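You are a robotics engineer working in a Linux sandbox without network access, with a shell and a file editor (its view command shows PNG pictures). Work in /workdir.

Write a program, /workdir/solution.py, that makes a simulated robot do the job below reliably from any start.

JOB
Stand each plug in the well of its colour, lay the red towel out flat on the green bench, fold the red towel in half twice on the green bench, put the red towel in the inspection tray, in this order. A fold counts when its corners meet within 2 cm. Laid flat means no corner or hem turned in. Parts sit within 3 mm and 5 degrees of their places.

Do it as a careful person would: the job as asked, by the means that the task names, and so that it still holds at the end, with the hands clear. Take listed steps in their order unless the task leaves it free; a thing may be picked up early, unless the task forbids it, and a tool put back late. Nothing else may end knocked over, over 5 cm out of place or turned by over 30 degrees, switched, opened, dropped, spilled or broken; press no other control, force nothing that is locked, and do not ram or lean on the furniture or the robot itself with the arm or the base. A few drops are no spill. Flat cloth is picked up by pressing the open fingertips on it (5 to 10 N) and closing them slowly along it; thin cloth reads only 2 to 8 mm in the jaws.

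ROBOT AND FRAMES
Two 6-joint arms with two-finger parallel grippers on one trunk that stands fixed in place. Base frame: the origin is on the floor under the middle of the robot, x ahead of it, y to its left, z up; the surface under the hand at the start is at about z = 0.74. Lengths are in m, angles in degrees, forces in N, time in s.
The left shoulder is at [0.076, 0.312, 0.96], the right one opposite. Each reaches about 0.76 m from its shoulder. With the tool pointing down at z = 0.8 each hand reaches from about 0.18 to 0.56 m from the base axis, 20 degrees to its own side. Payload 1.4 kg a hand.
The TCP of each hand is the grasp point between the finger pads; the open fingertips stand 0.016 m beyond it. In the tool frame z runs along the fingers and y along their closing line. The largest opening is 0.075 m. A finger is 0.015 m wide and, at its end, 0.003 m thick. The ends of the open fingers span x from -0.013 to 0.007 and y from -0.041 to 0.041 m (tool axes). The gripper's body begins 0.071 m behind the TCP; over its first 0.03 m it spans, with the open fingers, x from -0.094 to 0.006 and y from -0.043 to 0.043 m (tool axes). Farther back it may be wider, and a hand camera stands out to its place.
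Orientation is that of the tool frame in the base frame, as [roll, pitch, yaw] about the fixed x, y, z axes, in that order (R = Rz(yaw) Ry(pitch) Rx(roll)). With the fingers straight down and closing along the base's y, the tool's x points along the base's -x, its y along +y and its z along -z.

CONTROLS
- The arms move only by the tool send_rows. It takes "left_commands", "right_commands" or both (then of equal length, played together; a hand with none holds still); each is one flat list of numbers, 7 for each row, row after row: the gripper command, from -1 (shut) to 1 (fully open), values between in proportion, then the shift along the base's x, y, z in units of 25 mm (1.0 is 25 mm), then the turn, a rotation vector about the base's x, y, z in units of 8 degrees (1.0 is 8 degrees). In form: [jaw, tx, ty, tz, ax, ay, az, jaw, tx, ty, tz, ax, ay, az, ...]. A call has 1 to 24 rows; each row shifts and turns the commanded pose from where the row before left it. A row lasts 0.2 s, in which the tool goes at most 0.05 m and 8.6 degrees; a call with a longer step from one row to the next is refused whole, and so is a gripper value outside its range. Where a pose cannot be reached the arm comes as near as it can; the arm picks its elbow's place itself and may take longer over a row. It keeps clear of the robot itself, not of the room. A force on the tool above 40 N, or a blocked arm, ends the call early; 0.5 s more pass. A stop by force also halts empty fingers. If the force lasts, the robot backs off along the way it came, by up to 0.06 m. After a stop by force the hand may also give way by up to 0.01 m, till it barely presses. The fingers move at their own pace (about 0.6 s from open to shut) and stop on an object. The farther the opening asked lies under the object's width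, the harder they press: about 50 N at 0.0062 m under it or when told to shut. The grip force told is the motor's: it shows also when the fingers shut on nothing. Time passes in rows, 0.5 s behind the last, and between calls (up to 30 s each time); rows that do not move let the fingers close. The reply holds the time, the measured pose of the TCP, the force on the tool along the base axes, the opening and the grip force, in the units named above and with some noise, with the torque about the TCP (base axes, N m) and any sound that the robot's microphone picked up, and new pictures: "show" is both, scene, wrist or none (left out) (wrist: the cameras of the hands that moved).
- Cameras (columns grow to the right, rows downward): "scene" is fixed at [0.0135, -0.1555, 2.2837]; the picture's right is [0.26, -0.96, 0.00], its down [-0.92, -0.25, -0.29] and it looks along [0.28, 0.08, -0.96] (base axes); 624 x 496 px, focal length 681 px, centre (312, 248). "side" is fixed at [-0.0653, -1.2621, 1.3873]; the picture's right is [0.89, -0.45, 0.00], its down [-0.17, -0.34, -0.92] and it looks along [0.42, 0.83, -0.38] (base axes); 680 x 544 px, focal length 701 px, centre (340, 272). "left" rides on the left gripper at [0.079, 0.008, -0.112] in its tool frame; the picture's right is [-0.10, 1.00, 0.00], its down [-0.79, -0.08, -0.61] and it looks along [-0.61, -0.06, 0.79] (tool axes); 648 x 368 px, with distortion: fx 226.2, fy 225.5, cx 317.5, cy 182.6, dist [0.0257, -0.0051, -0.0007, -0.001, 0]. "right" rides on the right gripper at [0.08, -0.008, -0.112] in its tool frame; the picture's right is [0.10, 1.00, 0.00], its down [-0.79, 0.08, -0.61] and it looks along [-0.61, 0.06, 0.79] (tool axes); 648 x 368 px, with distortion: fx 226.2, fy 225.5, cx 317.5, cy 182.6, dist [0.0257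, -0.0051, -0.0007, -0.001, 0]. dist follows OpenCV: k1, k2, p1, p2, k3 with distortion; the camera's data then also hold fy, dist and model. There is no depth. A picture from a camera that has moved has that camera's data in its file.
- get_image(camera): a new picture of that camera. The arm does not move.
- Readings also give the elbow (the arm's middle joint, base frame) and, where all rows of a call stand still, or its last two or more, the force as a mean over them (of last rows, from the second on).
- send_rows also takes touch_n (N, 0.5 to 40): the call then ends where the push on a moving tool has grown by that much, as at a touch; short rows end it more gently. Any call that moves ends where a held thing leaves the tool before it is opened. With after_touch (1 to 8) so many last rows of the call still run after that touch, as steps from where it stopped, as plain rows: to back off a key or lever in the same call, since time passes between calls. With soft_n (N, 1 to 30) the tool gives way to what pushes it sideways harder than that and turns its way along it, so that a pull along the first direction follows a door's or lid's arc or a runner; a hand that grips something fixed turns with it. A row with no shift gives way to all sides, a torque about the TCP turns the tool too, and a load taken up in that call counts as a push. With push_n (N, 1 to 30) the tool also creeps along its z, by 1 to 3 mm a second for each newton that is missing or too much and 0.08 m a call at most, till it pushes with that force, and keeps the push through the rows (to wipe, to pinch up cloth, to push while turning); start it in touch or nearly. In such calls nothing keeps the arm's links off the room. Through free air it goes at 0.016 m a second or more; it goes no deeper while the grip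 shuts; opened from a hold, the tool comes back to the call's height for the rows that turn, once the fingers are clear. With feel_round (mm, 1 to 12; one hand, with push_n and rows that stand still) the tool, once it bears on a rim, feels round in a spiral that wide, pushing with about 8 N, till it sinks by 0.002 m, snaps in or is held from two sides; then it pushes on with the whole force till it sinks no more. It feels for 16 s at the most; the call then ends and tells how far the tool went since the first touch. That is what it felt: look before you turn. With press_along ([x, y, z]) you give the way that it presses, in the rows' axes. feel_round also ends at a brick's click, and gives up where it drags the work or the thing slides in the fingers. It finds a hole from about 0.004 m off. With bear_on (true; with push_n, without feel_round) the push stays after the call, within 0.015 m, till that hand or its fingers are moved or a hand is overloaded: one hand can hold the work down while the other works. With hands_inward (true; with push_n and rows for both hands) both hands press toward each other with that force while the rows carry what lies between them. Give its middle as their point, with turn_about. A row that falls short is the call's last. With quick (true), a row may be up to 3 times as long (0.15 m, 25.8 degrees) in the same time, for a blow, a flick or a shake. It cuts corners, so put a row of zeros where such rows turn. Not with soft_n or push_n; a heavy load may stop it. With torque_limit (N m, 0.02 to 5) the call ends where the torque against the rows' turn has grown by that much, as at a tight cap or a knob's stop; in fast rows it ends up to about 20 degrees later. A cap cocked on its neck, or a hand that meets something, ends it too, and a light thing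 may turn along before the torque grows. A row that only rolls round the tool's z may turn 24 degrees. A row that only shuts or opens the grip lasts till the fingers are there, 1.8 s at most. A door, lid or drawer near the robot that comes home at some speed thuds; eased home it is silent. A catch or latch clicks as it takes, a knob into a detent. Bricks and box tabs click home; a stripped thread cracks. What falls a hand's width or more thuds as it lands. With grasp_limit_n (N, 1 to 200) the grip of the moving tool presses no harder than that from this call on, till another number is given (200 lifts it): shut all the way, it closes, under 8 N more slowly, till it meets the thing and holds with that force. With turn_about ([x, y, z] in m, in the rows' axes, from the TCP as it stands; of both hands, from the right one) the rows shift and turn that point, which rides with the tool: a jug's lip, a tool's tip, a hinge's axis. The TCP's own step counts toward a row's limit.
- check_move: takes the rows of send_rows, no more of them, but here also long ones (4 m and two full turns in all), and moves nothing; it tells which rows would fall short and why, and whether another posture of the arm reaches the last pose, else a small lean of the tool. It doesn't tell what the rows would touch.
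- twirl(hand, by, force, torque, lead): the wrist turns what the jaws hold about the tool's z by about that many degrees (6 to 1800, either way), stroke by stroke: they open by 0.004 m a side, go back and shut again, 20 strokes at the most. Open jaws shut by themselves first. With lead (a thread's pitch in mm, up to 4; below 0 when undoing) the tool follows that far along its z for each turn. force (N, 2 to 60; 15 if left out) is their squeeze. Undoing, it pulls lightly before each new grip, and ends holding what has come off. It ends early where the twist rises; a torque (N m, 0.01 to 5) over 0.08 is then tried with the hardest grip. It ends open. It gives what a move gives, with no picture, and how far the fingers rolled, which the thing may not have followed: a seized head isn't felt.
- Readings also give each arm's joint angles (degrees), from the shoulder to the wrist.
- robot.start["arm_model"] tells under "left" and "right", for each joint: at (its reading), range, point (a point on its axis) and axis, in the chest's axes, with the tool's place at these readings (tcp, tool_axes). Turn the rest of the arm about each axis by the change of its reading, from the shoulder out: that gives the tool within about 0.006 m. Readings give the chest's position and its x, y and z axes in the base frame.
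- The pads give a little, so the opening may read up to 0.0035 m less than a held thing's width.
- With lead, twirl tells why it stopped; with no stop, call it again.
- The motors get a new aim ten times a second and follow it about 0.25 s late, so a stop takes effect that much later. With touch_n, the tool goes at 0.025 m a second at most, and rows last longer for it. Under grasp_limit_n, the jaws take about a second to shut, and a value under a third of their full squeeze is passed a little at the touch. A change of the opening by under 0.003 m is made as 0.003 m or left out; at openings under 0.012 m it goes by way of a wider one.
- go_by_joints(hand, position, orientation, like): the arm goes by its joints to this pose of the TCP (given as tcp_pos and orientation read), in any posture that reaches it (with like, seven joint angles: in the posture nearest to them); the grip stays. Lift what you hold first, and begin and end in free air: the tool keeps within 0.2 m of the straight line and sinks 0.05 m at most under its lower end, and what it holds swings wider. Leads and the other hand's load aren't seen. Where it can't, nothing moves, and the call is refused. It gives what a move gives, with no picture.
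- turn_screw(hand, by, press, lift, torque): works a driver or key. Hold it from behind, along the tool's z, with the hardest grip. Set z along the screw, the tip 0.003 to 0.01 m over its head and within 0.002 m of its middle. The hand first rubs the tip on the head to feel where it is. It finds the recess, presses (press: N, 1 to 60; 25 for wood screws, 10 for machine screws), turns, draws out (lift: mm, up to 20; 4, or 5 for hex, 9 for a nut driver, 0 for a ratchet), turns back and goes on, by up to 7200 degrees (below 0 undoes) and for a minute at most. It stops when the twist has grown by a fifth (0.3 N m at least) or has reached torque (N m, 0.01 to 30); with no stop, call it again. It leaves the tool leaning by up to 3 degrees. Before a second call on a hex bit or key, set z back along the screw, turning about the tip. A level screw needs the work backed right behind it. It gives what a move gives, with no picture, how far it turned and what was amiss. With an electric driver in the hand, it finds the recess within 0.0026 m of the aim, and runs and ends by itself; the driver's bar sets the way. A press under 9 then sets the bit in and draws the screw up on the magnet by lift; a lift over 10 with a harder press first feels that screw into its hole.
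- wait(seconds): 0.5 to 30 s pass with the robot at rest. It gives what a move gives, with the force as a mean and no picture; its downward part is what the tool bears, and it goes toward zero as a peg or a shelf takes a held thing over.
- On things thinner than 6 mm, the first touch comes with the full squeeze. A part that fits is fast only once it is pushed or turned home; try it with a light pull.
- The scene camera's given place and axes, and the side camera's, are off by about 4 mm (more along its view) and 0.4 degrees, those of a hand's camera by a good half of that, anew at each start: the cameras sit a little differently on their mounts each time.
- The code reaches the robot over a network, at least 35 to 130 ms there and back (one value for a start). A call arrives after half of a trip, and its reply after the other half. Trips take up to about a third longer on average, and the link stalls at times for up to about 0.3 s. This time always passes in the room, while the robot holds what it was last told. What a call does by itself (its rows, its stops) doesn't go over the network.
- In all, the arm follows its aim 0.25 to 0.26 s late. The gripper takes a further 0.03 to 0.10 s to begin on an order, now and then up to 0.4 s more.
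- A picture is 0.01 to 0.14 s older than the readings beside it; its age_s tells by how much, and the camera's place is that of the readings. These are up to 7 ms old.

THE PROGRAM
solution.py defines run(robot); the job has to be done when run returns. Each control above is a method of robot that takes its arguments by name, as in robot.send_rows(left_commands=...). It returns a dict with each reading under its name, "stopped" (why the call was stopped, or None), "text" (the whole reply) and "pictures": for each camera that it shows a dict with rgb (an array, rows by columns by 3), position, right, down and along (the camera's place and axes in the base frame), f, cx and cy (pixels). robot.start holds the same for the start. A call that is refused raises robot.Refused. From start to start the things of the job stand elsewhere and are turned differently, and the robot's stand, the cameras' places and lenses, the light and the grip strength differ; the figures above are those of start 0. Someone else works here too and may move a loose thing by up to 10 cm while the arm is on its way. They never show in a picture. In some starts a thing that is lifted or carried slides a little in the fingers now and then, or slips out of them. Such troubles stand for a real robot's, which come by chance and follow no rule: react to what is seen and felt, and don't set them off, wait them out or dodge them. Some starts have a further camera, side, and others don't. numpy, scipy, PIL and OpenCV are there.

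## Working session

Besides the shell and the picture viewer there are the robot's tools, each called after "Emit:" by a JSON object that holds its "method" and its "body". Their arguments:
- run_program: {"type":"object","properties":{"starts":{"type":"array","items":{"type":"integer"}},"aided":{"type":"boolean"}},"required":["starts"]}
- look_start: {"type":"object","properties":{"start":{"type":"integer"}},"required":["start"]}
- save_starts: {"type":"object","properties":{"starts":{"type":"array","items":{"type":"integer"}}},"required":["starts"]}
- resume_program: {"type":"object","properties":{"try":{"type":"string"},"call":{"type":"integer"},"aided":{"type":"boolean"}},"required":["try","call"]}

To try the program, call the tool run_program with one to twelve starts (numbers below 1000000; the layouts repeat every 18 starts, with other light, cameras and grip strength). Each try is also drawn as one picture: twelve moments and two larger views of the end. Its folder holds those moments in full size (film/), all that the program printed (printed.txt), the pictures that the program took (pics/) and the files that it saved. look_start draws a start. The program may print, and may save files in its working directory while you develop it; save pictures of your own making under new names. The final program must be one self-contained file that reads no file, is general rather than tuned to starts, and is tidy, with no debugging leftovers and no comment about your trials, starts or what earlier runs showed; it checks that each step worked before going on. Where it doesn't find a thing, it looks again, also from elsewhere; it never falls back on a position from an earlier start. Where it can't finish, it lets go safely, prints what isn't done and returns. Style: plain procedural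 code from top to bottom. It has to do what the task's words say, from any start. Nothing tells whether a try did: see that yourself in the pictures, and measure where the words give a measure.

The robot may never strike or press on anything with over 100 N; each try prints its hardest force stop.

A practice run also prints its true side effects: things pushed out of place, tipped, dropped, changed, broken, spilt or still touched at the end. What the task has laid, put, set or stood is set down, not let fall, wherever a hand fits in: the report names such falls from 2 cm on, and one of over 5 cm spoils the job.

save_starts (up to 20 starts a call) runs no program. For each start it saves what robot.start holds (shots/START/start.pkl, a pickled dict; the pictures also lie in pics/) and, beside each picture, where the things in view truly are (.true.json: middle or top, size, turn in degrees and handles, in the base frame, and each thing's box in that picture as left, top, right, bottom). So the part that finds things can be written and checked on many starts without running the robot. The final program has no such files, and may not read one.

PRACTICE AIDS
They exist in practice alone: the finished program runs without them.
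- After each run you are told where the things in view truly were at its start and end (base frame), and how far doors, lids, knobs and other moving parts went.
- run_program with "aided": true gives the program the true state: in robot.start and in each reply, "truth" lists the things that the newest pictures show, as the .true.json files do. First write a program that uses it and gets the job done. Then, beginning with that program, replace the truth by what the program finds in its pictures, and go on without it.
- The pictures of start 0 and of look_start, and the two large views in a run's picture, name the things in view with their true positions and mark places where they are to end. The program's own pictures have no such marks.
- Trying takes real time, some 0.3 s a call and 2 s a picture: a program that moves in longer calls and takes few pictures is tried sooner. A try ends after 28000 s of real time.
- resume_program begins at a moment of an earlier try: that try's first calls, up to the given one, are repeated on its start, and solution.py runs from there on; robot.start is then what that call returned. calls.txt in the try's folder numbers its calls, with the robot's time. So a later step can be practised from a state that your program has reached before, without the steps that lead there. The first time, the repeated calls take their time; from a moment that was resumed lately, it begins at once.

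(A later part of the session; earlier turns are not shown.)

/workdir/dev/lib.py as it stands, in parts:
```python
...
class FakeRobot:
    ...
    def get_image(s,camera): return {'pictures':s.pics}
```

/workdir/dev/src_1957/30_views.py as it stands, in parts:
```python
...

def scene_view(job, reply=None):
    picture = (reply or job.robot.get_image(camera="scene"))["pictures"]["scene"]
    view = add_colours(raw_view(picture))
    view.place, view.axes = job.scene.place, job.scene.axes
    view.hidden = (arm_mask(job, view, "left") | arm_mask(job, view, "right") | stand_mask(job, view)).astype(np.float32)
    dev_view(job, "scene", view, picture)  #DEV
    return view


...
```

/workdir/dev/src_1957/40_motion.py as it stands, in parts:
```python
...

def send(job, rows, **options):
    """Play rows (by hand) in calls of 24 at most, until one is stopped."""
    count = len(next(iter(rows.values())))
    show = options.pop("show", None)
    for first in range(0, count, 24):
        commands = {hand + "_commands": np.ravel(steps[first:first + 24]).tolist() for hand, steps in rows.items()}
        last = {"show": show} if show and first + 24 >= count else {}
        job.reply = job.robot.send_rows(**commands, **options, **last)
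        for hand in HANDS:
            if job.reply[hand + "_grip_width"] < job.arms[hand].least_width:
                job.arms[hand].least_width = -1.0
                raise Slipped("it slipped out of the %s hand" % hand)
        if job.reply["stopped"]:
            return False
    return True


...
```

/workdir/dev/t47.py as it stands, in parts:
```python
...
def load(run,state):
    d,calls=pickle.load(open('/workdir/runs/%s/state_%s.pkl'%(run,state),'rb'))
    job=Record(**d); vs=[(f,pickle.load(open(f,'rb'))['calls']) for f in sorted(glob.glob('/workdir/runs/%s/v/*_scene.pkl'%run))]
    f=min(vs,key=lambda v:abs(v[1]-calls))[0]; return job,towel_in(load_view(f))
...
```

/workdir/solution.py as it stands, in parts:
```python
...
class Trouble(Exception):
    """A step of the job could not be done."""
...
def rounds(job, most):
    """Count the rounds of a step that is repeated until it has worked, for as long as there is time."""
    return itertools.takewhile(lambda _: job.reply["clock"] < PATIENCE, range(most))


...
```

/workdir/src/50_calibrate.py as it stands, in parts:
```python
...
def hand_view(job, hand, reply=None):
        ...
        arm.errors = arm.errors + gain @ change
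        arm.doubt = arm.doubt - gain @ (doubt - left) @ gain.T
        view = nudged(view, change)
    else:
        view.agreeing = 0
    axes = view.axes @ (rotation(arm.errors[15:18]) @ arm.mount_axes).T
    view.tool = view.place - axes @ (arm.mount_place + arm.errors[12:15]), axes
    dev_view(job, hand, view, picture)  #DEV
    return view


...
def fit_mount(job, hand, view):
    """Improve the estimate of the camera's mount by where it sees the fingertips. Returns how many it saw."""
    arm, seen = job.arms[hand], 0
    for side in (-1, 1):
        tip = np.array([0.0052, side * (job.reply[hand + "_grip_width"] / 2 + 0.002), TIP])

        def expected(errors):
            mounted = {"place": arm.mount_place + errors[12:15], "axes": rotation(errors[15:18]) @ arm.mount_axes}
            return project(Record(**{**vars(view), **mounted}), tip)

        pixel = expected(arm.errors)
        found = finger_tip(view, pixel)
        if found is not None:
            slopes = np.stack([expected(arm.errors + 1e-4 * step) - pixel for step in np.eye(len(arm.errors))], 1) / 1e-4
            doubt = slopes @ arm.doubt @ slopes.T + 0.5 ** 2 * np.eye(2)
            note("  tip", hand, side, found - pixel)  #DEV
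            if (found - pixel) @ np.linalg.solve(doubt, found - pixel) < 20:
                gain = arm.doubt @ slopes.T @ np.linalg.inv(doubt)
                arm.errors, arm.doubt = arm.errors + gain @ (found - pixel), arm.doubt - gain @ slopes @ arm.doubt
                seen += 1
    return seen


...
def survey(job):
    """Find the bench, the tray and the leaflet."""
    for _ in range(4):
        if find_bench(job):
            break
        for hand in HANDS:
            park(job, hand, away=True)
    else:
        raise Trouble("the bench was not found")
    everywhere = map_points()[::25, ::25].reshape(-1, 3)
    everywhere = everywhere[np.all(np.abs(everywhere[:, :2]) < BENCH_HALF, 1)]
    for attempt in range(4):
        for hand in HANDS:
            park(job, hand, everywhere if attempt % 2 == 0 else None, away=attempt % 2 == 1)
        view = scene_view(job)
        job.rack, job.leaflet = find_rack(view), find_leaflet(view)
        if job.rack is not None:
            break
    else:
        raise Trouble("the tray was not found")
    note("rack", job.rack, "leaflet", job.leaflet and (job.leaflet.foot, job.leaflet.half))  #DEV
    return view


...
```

```bash
cd /workdir; cat src/55_handles.py src/60_plugs.py | grep -v '#DEV$'; sed -n 1,60p dev/devtools.py | cut -c1-170
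```

```text
# ---------------------------------------------------------------- seeing the plugs

def ramp(values, zero, one):
    return np.clip((values - zero) / (one - zero), 0, 1)


def handle_shades(view):
    """For each colour, how much each pixel looks like the handle of that plug."""
    red, green, blue = np.moveaxis(view.soft, -1, 0) / (3 * view.light + 12)
    greenness, on_bench = green - (red + blue) / 2, view.bench > 0.6
    usual_light, usual_green = (np.median(chart[on_bench]) if on_bench.sum() > 500 else guess
                                for chart, guess in ((view.light, 120.0), (greenness, 0.1)))
    ground = (on_bench & (greenness < usual_green + 0.03) | (view.wood > 0.6) & (blue > 0.18)).astype(np.float32)
    spread = lambda chart: cv2.blur(cv2.blur(chart, (31, 31)), (31, 31))
    bright = view.light * (spread(ground) + 0.03) / (spread(ground * view.light) + 0.03 * usual_light)
    grey = ramp(np.maximum(np.abs(green - red), np.abs(red - blue) * 0.6), 0.065, 0.025)
    warm = (green - blue) / np.maximum(red - blue, 0.02)
    return {"white": grey * ramp(bright, 0.55, 0.85),
            "yellow": ramp(red - blue, 0.12, 0.24) * ramp(warm, 0.52, 0.66) * ramp(warm, 1.3, 1.0),
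            "orange": ramp(red - blue, 0.12, 0.26) * ramp(warm, 0.10, 0.24) * ramp(warm, 0.62, 0.50),
            "green": np.maximum(ramp(greenness, usual_green + 0.02, usual_green + 0.09),
                                ramp(np.minimum(green - red, green - blue), 0.02, 0.06) * ramp(bright, 0.65, 0.45)),
            "blue": ramp(blue - red, 0.04, 0.16) * ramp(blue - green, -0.02, 0.05),
            "black": ramp(bright, 0.85, 0.5) * ramp(length(np.stack([green - red, green - blue], -1)), 0.09, 0.04)}


def handle_scores(view, colour, feet, ups, blur):
    """How well plugs with these feet (middles of their undersides) and axes fit the map of their colour: just inside the
    handle's outline and over its middle, against just outside it. The steel foot is a mirror and counts little,
    but where it lies on its side it has to hide the bench."""
    sight = feet + GRIP_HEIGHT * ups - view.place
    blur = max(blur, 0.0012, 1.1 * length(sight).mean() / view.focal[0])
    side = unit(np.cross(ups, sight))
    fore = np.cross(side, ups)
    fore = fore * -np.sign(np.sum(fore * sight, 1) * np.sum(ups * sight, 1))[:, None]
    arc = np.linspace(0, np.pi, 11)
    outward = np.vstack([np.stack([np.cos(arc), 0.8 * np.sin(arc), 0.8 * np.sin(arc)], 1), np.repeat([-EX, EX], 6, 0)])
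    outline = np.vstack([at_height(HANDLE_RADIUS * np.stack([np.cos(arc), np.sin(arc)], 1), PLUG_TOP - 0.0005)]
                        + [[[way * HANDLE_RADIUS, 0, z] for z in np.linspace(0.028, PLUG_TOP - 0.003, 6)] for way in (-1, 1)])
    middle = np.array([[0, -0.6 * HANDLE_RADIUS, z] for z in np.linspace(0.026, PLUG_TOP - 0.002, 6)])

    def shade_at(shape):
        points = feet[:, None] + shape @ np.stack([side, fore, ups], 1)
        pixels = project(view, points)
        return sample(view.shades[colour], pixels), in_picture(view, pixels) & (sample(view.hidden, pixels) < 0.5), points

    inside, seen_in, _ = shade_at(outline - blur * outward)
    outside, seen_out, points = shade_at(outline + blur * outward)
    far, seen_far, _ = shade_at(outline + (2 * blur + 0.001) * outward)
    body, seen_body, _ = shade_at(middle)
    off_foot = length(np.cross(unit(points - view.place), (feet + FOOT_TOP * ups - view.place)[:, None]))
    weight = 0.2 + 0.8 * ramp(off_foot - FOOT_RADIUS[colour], -0.003, 0.001)
    seen = weight * (seen_in & seen_out)
    rim = np.sum((inside - (outside + np.where(seen_far, far, outside)) / 2) * seen, 1)
    rim /= np.maximum(seen.sum(1), 0.65 * weight.sum(1))
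    shine = FOOT_RADIUS[colour] * unit(np.cross(np.cross(ups, EZ - unit(sight)), ups))
    steel = project(view, (feet + shine)[:, None] + ups[:, None] * [[0.005], [0.010], [0.015]])
    bare = np.maximum(ramp(sample(view.bench, steel), 0.4, 0.8), sample(view.shades[colour], steel) * (colour in COLOURS[1:5]))
    return (rim * (0.3 + 0.7 * np.sum(body * seen_body, 1) / np.maximum(seen_body.sum(1), 4))
            * (1 - 0.5 * bare.mean(1) * ramp(ups[:, 2], 0.8, 0.5)))


def fit_plug(views, colour, guess, spread, rough=False):
    """The best fit of a plug to some views. The guess is of its handle's middle (x, y, z), its tilt, and the heading
    of that tilt; the spread tells how far each of these may be off."""
    guess, spread = np.array(guess, float), np.array(spread, float)
    while True:
        counts = np.select([spread == 0, spread > 2], [1, 19], 9 if np.count_nonzero(spread) < 4 else 5)
        grid = np.stack(np.meshgrid(*[np.linspace(-1, 1, n) for n in counts]), -1).reshape(-1, 5)
        trials = guess + grid * spread
        tilt, turn = trials[:, 3:].T
        ups = np.stack([np.sin(tilt) * np.cos(turn), np.sin(tilt) * np.sin(turn), np.cos(tilt)], 1)
        feet = trials[:, :3] - GRIP_HEIGHT * ups
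        scores = np.mean([handle_scores(view, colour, feet, ups, spread[0] / 5) for view in views], 0)
        best = np.argmax(scores - 0.001 * length(grid))
        if rough or spread[0] < 0.001:
            return Record(score=scores[best], foot=feet[best], up=ups[best])
        guess, spread = trials[best], spread * 2.5 / np.maximum(counts - 1, 1)


def handle_middle(plug):
    return plug.foot + GRIP_HEIGHT * plug.up


def handle_peaks(view, colour):
    """Pixels in the midst of the patches of a colour, and half the widths of those patches as angles."""
    depth = cv2.distanceTransform((view.shades[colour] > 0.5).astype(np.uint8), cv2.DIST_L2, 3)
    peaks = np.argwhere((view.hidden < 0.5) & (depth > 0) & (depth == cv2.dilate(depth, disc(3))))
    return peaks[:, ::-1], depth[tuple(peaks.T)] / view.focal[0]


def handle_sized(view, places, widths):
    size = widths * ((places - view.place) @ view.axes[:, 2]) / HANDLE_RADIUS
    return (size > 0.4) & (size < 3) & np.all(np.abs(places[..., :2]) < BENCH_HALF + 0.02, -1)


def distinct(places, gap):
    return places[np.sort(np.unique(np.round(places / gap), axis=0, return_index=True)[1])]


def printed_mask(job, view):
    """Where the view shows the rack and the leaflet, whose print looks like plugs."""
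    corners = np.array([[-1, -1], [-1, 1], [1, 1], [1, -1]])
    shapes = [in_rack(job.rack, at_height(corners * (RACK_HALF + 0.004), RACK_TOP))]
    if job.leaflet is not None:
        face = np.array([[0, y * job.leaflet.half, 0.155 * (1 + z)] for y, z in corners])
        shapes.append(job.leaflet.foot + face @ job.leaflet.axes.T)
    return np.any([shape_mask(view, shape) for shape in shapes], 0)


def plugs_in(job, view, colours, lying=False):
    """The best fit in one view for each of the plugs of these colours, taken to stand or to lie on the bench."""
    printed, found = printed_mask(job, view), {}
    for colour in sorted(colours, key=lambda colour: colour in ("white", "black")):
        pixels, widths = handle_peaks(view, colour)
        if len(pixels) == 0:
            continue
        places = on_plane(view, pixels, LYING_HEIGHT if lying else GRIP_HEIGHT)
        places = distinct(places[handle_sized(view, places, widths) & ~printed[tuple(pixels.T[::-1])]], 0.008)
        guesses = [[*place, lying * LYING_TILT[colour], 0] for place in places if tray_height(job, place, 0.002) < RACK_TOP]
        spread = [0.016, 0.016, 0, 0, lying * np.pi]
        guesses.sort(key=lambda guess: -fit_plug([view], colour, guess, spread, rough=True).score)
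        fits = [fit_plug([view], colour, guess, spread) for guess in guesses[:4]]
        fits = [fit for fit in fits if fit.score > 0.3 and np.all(np.abs(fit.foot[:2]) < BENCH_HALF + 0.005)
                and all(length(fit.foot - other.foot) > 0.024 or fit.score > other.score + 0.2 for other in found.values())]
        if fits:
            found[colour] = max(fits, key=lambda fit: fit.score)
    return found


def plug_in_two(job, views, colour, near):
    """The best fit of a plug where two views both show its colour: standing, lying, or propped on towel or tray."""
    (first, first_widths), (second, second_widths) = (handle_peaks(view, colour) for view in views)
    if len(first) == 0 or len(second) == 0:
        return None
    one, two = rays(views[0], first)[:, None], rays(views[1], second)[None]
    base, normal = views[1].place - views[0].place, np.cross(one, two)
    on_one, on_two = (view.place + ray * (np.sum(np.cross(base, other) * normal, -1) / (length(normal) ** 2 + 1e-9))[..., None]
                      for view, ray, other in zip(views, (one, two), (two, one)))
    places = (on_one + on_two) / 2
    places = places[(length(on_one - on_two) < 0.014) & (places[..., 2] < 0.12) & (leaflet_distance(job, places) > 0.01)
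                    & (places[..., 2] > tray_height(job, places, 0.002) + 0.003)
                    & handle_sized(views[0], places, first_widths[:, None]) & handle_sized(views[1], places, second_widths)]
    searches, by_towel = [], grown(job.towel_map, 10)
    for x, y, z in distinct(places[np.argsort(length(places - near))], 0.012)[:12]:
        ground = float(tray_height(job, [x, y]))
        if z > 0.022:
            searches.append((0, [x, y, max(z, GRIP_HEIGHT), 0, 0], [0.014, 0.014, 0.014, 0, 0]))
        if z < ground + 0.022:
            searches.append((0, [x, y, ground + LYING_HEIGHT, LYING_TILT[colour], 0], [0.02, 0.02, 0, 0, np.pi]))
        if map_value(by_towel, [x, y]) > 0.5 or tray_height(job, [x, y], 0.03) == RACK_TOP:
            searches.append((0.12, [x, y, z, 1.0, 0], [0.012, 0.012, 0.012, 0.7, np.pi]))
    searches.sort(key=lambda search: search[0] - fit_plug(views, colour, *search[1:], rough=True).score)
    fits = [(doubt, fit_plug(views, colour, *search)) for doubt, *search in searches[:5]]
    return max(fits, key=lambda entry: entry[1].score - entry[0])[1] if fits else None


def fit_foot(view, colour, foot, up, spread):
    """Where the foot of a held plug is, from the near arcs of its two rims, given a guess and its spread along x, y, z."""
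    toward = unit(np.cross(up, np.cross(view.place - foot, up)))
    arc = np.array([np.cos(a) * toward + np.sin(a) * np.cross(up, toward) for a in np.radians(np.arange(-72, 73, 6))])
    radius = FOOT_RADIUS[colour]
    rims = [(radius - 0.0008) * arc + FOOT_TOP * up, (radius - 0.0002) * arc + 0.0008 * up]
    frame = np.stack([toward, np.cross(up, toward), up])
    grid = np.stack(np.meshgrid(np.linspace(-1, 1, 25), np.linspace(-1, 1, 7), np.linspace(-1, 1, 7)), -1).reshape(-1, 3)
    shade = np.log(view.soft + 15)
    off = np.zeros(3)
    for span in (3 * spread, 0.7 * spread):
        offs = off + grid * span
        scores = -0.012 * np.sum((offs / spread) ** 2, 1)
        for lower, rim in enumerate(rims):
            points = foot + (offs @ frame)[:, None] + rim
            pixels = project(view, points)
            outward = unit(project(view, points + 0.001 * arc) - pixels)
            step = sample(shade, pixels - 1.3 * outward) - sample(shade, pixels + 1.3 * outward)
            step = step.mean(-1) if lower else length(step) / np.sqrt(3)
            scores += np.mean(np.tanh(step / 0.6) * (sample(view.gripper, pixels) < 0.5), 1)
        off = offs[np.argmax(scores)]
    return Record(foot=foot + off @ frame, score=scores.max())


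# ---------------------------------------------------------------- choosing how to hold a plug

def gripper_points(opening):
    """Points all over the fingers, the gripper's body and the camera, in the tool frame."""
    points = []
    for z in np.linspace(TIP, -0.064, 15):
        back, thick = np.interp(z, [-0.064, TIP], [-0.094, -0.010]), np.interp(z, [-0.064, TIP], [0.027, 0.003])
        points += [[x, side * (opening / 2 + y), z] for x in np.linspace(back, 0.006, 2 + int(-back / 0.006))
                   for y in (0, thick) for side in (-1, 1)]
    points += [[x, y, z] for x in np.linspace(-0.094, 0.006, 9) for y in np.linspace(-0.048, 0.048, 9) for z in (-0.066, -0.10)]
    points += [[x, y, z] for x, z in ((0.066, -0.122), (0.080, -0.111), (0.094, -0.100), (0.102, -0.110), (0.110, -0.121))
               for y in (-0.024, -0.008, 0.008, 0.024)]
    return np.array(points)


def height_chart(job, margin, without=None):
    """Heights of the hard things on the map, each made wider by a margin."""
    points = map_points()
    chart = tray_height(job, points, margin)
    for colour, plug in job.plugs.items():
        if colour != without:
            for along, radius in ((0.005, FOOT_RADIUS[colour]), (FOOT_TOP, FOOT_RADIUS[colour]), (0.04, 0.008), (PLUG_TOP, 0.008)):
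                middle = plug.foot + along * plug.up
                covered = length(points[..., :2] - middle[:2]) < radius + margin
                chart = np.maximum(chart, covered * (middle[2] + radius * length(plug.up[:2])))
    return chart.astype(np.float32)


def surroundings(job, without=None):
    """Height charts of what the gripper must not touch, and of what it had better not: without one plug, or else
    without the towel."""
    towel = np.minimum(2.5 * CELL * ndimage.distance_transform_edt(job.towel_map) + 0.015, 0.07) * job.towel_map * bool(without)
    return Record(hard=height_chart(job, 0.003, without), points=gripper_points(PLUG_OPENING),
                  soft=np.maximum(height_chart(job, 0.012, without), towel).astype(np.float32))


def pose_cost(job, around, hand, place, axes):
    """How awkward it is to come straight down to this pose; infinite if it cannot be done."""
    low, high = (motor_joints(job, hand, place + rise * EZ, axes) for rise in (0.0, CARRY_RISE))
    spare = min(slack(low), slack(high))
    if spare < 2:
        return np.inf
    gap = min(room(job, hand, low, PLUG_OPENING), room(job, hand, high, PLUG_OPENING))
    points = place + around.points @ axes.T
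    if gap < 0.004 or np.min(points[:, 2] - map_value(around.hard, points)) < 0.001:
        return np.inf
    brushed = np.maximum(map_value(around.soft, points) - points[:, 2], 0)
    return (3 * ramp(spare, 15, 2) + 3 * ramp(gap, 0.03, 0.004) + 12 * np.sqrt(brushed.sum())
            + abs(low[4]) + 0.3 * abs(low[5]))


def grip_place(colour, foot, up, axes):
    """Where the TCP goes to hold a plug by its handle: a little way onto the pads, with the fingertips off the ground."""
    place = foot + GRIP_HEIGHT * up - 0.002 * unit(np.cross(axes[:, 1], up)) * np.sign(axes[:, 2] @ up - 1e-6)
    lowest = min(place[2] + axes[2] @ [x, 0, TIP] for x in (-0.010, 0.006))
    return place + max(foot[2] - FOOT_RADIUS[colour] * length(up[:2]) + 0.003 - lowest, 0) * EZ


def ways_to_hold(job, around, colour, foot, up, choices, yaws=range(0, 360, 15)):
    """For each choice of hand and of lean from the plug's axis, the best way to hold a plug in this pose."""
    tilt, holds = rotation(unit(np.cross(EZ, up)) * np.arccos(min(up[2], 1))), {}
    for (hand, lean), yaw in itertools.product(choices, yaws):
        axes = tilt @ tool_axes(heading(up) + np.radians(yaw), np.radians(lean))
        if abs(axes[2, 1]) < 0.2 and axes[2, 2] < 0:
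            cost = pose_cost(job, around, hand, grip_place(colour, foot, up, axes), axes) + (np.arccos(min(-axes[2, 2], 1)) / 0.5) ** 2
            if cost < (holds[hand, lean].cost if (hand, lean) in holds else np.inf):
                holds[hand, lean] = Record(cost=cost, hand=hand, axes=axes, foot=foot, up=up)
    return holds


def free_spots(job, around):
    """Places on the bench with room for a plug and the fingers, those near the wells first."""
    points = map_points()
    taken = (around.soft > 0) | np.any(np.abs(points[..., :2]) > BENCH_HALF - 0.02, -1) | (leaflet_distance(job, points) < 0.05)
    spots = points[::20, ::20][ndimage.distance_transform_edt(~taken)[::20, ::20] * CELL > 0.035]
    return spots[np.argsort(length(spots[:, :2] - job.rack[:2] - [0.10, 0.15]))]


def ways_to_seat(job, around, colour):
    seats = ways_to_hold(job, around, colour, well_place(job.rack, colour) + WELL_FLOOR * EZ, EZ, HOLDS)
    for (_, lean), seat in seats.items():
        seat.cost += (max(lean, 0) / 17) ** 3
    return seats


def plan_plug(job, colour):
    """How to take this plug and where to put it: in its well if one hold will do for both, else on the bench
    where another hold can take it on. None if there is no way."""
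    around, plug = surroundings(job, colour), job.plugs[colour]
    takes, seats = ways_to_hold(job, around, colour, plug.foot, plug.up, HOLDS), ways_to_seat(job, around, colour)
    for take in takes.values():
        take.cost += 4 * sum(length(take.foot - missed.foot) < 0.02 and length(rotation_vector(take.axes.T @ missed.axes)) < 0.3
                             for missed in job.misses)
    cheapest = lambda holds: sorted(holds, key=lambda way: holds[way].cost)[:4]
    plans = [Record(cost=takes[way].cost + seats[way].cost + 5 * (plug.up[2] < 1), take=takes[way], put=seats[way], last=True)
             for way in takes if way in seats]
    if takes and seats and all(plan.cost > RELAY_COST + takes[cheapest(takes)[0]].cost + 1 for plan in plans):
        for spot in free_spots(job, around)[:80:2]:
            there = ways_to_hold(job, around, colour, spot, EZ, {*cheapest(takes), *cheapest(seats)}, range(0, 360, 30))
            onward = min([there[way].cost + seats[way].cost for way in cheapest(seats) if way in there] + [np.inf])
            plans += [Record(cost=takes[way].cost + there[way].cost + onward + RELAY_COST, take=takes[way],
                             put=there[way], last=False) for way in cheapest(takes) if way in there and onward < np.inf]
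    if seats and not plans and plug.up[2] < 0.7:
        plans = plans_to_turn(job, around, colour)
    return min(plans, key=lambda plan: plan.cost, default=None)


def plans_to_turn(job, around, colour):
    """Ways to lay a fallen plug down elsewhere, so that it can be stood up from there."""
    plug, plans = job.plugs[colour], []
    takes = ways_to_hold(job, around, colour, plug.foot, plug.up, itertools.product(HANDS, (90, 75, 60, 110, -90, -70, -50, -110)))
    for spot, turn in itertools.product(free_spots(job, around)[:80:4], np.arange(8) * np.pi / 4):
        up = direction(turn)
        foot = spot + FOOT_RADIUS[colour] * EZ - 0.025 * up
        there = ways_to_hold(job, around, colour, foot, up, [*takes, *itertools.product(HANDS, (54, 60))], (0, 180))
        onward = min([there[way].cost for way in there if way[1] in (54, 60)] + [np.inf])
        plans += [Record(cost=takes[way].cost + there[way].cost + onward, take=takes[way], put=there[way], last=False)
                  for way in takes if way in there and onward < np.inf]
    return plans


import pickle, os, sys, time
DEV = Record(n=0, notes=None, truth=None, truth0=None, calls=0, force=False, skip=(), last=None, cap=100000, side=False, wrist=False, t0=time.time())
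def note(*a):
    if DEV.notes is None:
        DEV.notes = open('notes.txt', 'w') if os.path.exists('calls.txt') or '/runs/' in os.getcwd() else sys.stdout
    with np.printoptions(precision=3, suppress=True, linewidth=200):
        print('[%d]' % DEV.calls, *[round(float(x), 4) if isinstance(x, (float, np.floating)) else x for x in a], file=DEV.notes, flush=True)
def dev_view(job, name, view, picture):
    if '/runs/' not in os.getcwd(): return
    DEV.n += 1
    os.makedirs('v', exist_ok=True)
    d = {k: v for k, v in vars(view).items() if k not in ('rgb', 'soft', 'light', 'bench', 'wood', 'red', 'hidden', 'shades')}
    d['png'] = cv2.imencode('.png', np.asarray(picture['rgb'])[..., ::-1])[1]
    d['hid'] = cv2.imencode('.png', (view.hidden > 0.5).astype(np.uint8))[1]; d.pop('gripper', None); d.update(rack=job.rack, leaflet=job.leaflet and vars(job.leaflet), t
    d.update(truth=DEV.truth, origin=job.origin, frame=job.frame, calls=DEV.calls, name=name)
    pickle.dump(d, open('v/%03d_%s.pkl' % (DEV.n, name), 'wb'))
    view.tag = DEV.n
class Spy:
    def __init__(s, robot):
        s._r = robot; s.start = robot.start; s.Refused = robot.Refused; DEV.truth = DEV.truth0 = robot.start.get('truth')
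    def __getattr__(s, name):
        f = getattr(s._r, name)
        def g(**kw):
            DEV.calls += 1
            if DEV.calls > DEV.cap: note('CAP'); DEV.cap = 100000; raise Trouble('cap') if False else SystemError('call cap')
            r = f(**kw)
            if r.get('pictures'): DEV.truth = r.get('truth')
            if r.get('stopped') and 'touch' not in r['stopped']: note('STOP', r['stopped'][:110])
            for k in r:
                if 'sound' in k or 'heard' in k: note('SOUND', k, r[k])
            return r
        return g
def true_thing(job, name):
    found = [t for t in DEV.truth or [] if t['name'] == name]
    return found[-1] if found else None
def true_frame(truth, frame):
    b = [t for t in truth if t['name'] == 'green bench' and 'top' in t][0]
    yaw = heading(frame[:, 0]); y = np.radians(b['yaw']); y += np.round((yaw - y) / (np.pi / 2)) * np.pi / 2
    return np.array(b['top']), rotation(EZ * y)
def to_bench(job, p):
    o, f = true_frame(DEV.truth0, job.frame) if DEV.truth0 else (job.origin, job.frame)
    return (np.asarray(p, float) - o) @ f
def checkpoint(job, name):
    note('CHECKPOINT', name, 'call', DEV.calls, 'clock', job.reply.get('clock'))
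    pickle.dump(({k: v for k, v in vars(job).items() if k not in ('robot', 'reply')}, DEV.calls), open('state_%s.pkl' % name, 'wb'))
def restore(robot, path):
    d, DEV.calls = pickle.load(open(path, 'rb'))
    job = Record(robot=robot, **{"free_side": np.zeros(3), **d})
    job.reply = robot.wait(seconds=0.5); DEV.calls = int(open('/workdir/dev/call%d.txt' % start_number()).read())
    for h in HANDS:
        if job.reply[h + '_grip_width'] > 0.015: job.arms[h].opening = job.reply[h + '_grip_width']; job.arms[h].least_width = -1.0
    return job
def state(job, h, tag='', *more):
    r = job.reply; note(tag, h, pose(job, h)[0], 'F', r[h + '_force'], 'w', r[h + '_grip_width'], r[h + '_grip_force'], (r['stopped'] or '')[:16], *more)
def true_plug(job, colour):
    t = true_thing(job, colour + ' setting plug')
    return t and (to_bench(job, t['centre']), t['tilt'])
def check_plug(job, colour, fit, foot=None):
```

```bash
cd /workdir; python3 - <<'E'
def sub(path, old, new):
    s = open(path).read()
    assert s.count(old) == 1, (path, old, s.count(old))
    open(path, 'w').write(s.replace(old, new))
s = open('src/50_calibrate.py').read()
i = s.index('raise Trouble("the tray was not found")'); j = s.index('    return view\n', i)
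open('src/50_calibrate.py', 'w').write(s[:j] + s[j + len('    return view\n'):])
sub('src/50_calibrate.py', ' by where it sees the fingertips. Returns how many it saw."""\n    arm, seen = job.arms[hand], 0', ' by where it sees the fingertips."""\n    arm = job.arms[hand]')
sub('src/50_calibrate.py', '                seen += 1\n    return seen\n', '')
sub('src/30_views.py', 'def scene_view(job, reply=None):\n    picture = (reply or job.robot.get_image(camera="scene"))["pictures"]["scene"]', 'def scene_view(job):\n    picture = job.robot.get_image(camera="scene")["pictures"]["scene"]')
sub('src/40_motion.py', '    show = options.pop("show", None)\n', '')
sub('src/40_motion.py', '        last = {"show": show} if show and first + 24 >= count else {}\n', '')
sub('src/40_motion.py', '**options, **last)', '**options)')
E
grep -n 'show' src/*.py | grep -v 'shows\|#DEV' | cut -c1-140; dev/build.sh final; python3 dev/u6.py; grep -n "DEV\|note(\|truth\|checkpoint" solution.py | head; sed -n '/^def survey/,/^def new_job/p;/^def send/,/^def jaw/p;/^def straighten/,/^def fold_again/p' solution.py; python3 -c "
import pickle,glob
d=pickle.load(open(sorted(glob.glob('shots/*/start.pkl'))[0],'rb')); print(d['clock'])
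import solution as s; j=s.Record(reply=d); print(list(s.rounds(j,3)))"
```

```text
src/55_handles.py:134:    """The best fit of a plug where two views both show its colour: standing, lying, or propped on towel or tray."""
2587 solution.py
undefined set()
unused []
def send(job, rows, **options):
    """Play rows (by hand) in calls of 24 at most, until one is stopped."""
    count = len(next(iter(rows.values())))
    for first in range(0, count, 24):
        commands = {hand + "_commands": np.ravel(steps[first:first + 24]).tolist() for hand, steps in rows.items()}
        job.reply = job.robot.send_rows(**commands, **options)
        for hand in HANDS:
            if job.reply[hand + "_grip_width"] < job.arms[hand].least_width:
                job.arms[hand].least_width = -1.0
                raise Slipped("it slipped out of the %s hand" % hand)
        if job.reply["stopped"]:
            return False
    return True


def jaw(job, hand):
def survey(job):
    """Find the bench, the tray and the leaflet."""
    for _ in range(4):
        if find_bench(job):
            break
        for hand in HANDS:
            park(job, hand, away=True)
    else:
        raise Trouble("the bench was not found")
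    everywhere = map_points()[::25, ::25].reshape(-1, 3)
    everywhere = everywhere[np.all(np.abs(everywhere[:, :2]) < BENCH_HALF, 1)]
    for attempt in range(4):
        for hand in HANDS:
            park(job, hand, everywhere if attempt % 2 == 0 else None, away=attempt % 2 == 1)
        view = scene_view(job)
        job.rack, job.leaflet = find_rack(view), find_leaflet(view)
        if job.rack is not None:
            break
    else:
        raise Trouble("the tray was not found")


def new_job(robot):
def straighten(job, towel):
    """Pull out the wrinkle that a pleat has left beside the closed edge of the half towel."""
    near, _, far, closed = sides_of(towel)
    ends = [side.tip + 0.055 * side.inward - 0.035 * closed.inward for side in (far, near)]
    middle = np.mean(ends, 0)
    plans = (plan_slide(job, dict(zip(hands, ends)), middle, [(middle, 0.0)], 0.03) for hands in (HANDS, HANDS[::-1]))
    let_go(job)
    for plan in sorted(filter(None, plans), key=lambda plan: plan.cost):
        try:
            slide(job, towel, plan)
            return
        except Trouble as trouble:
            print("The wrinkle cannot be pulled out that way:", trouble)


def fold_again(job, towel):
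0.0
[0, 1, 2]
```

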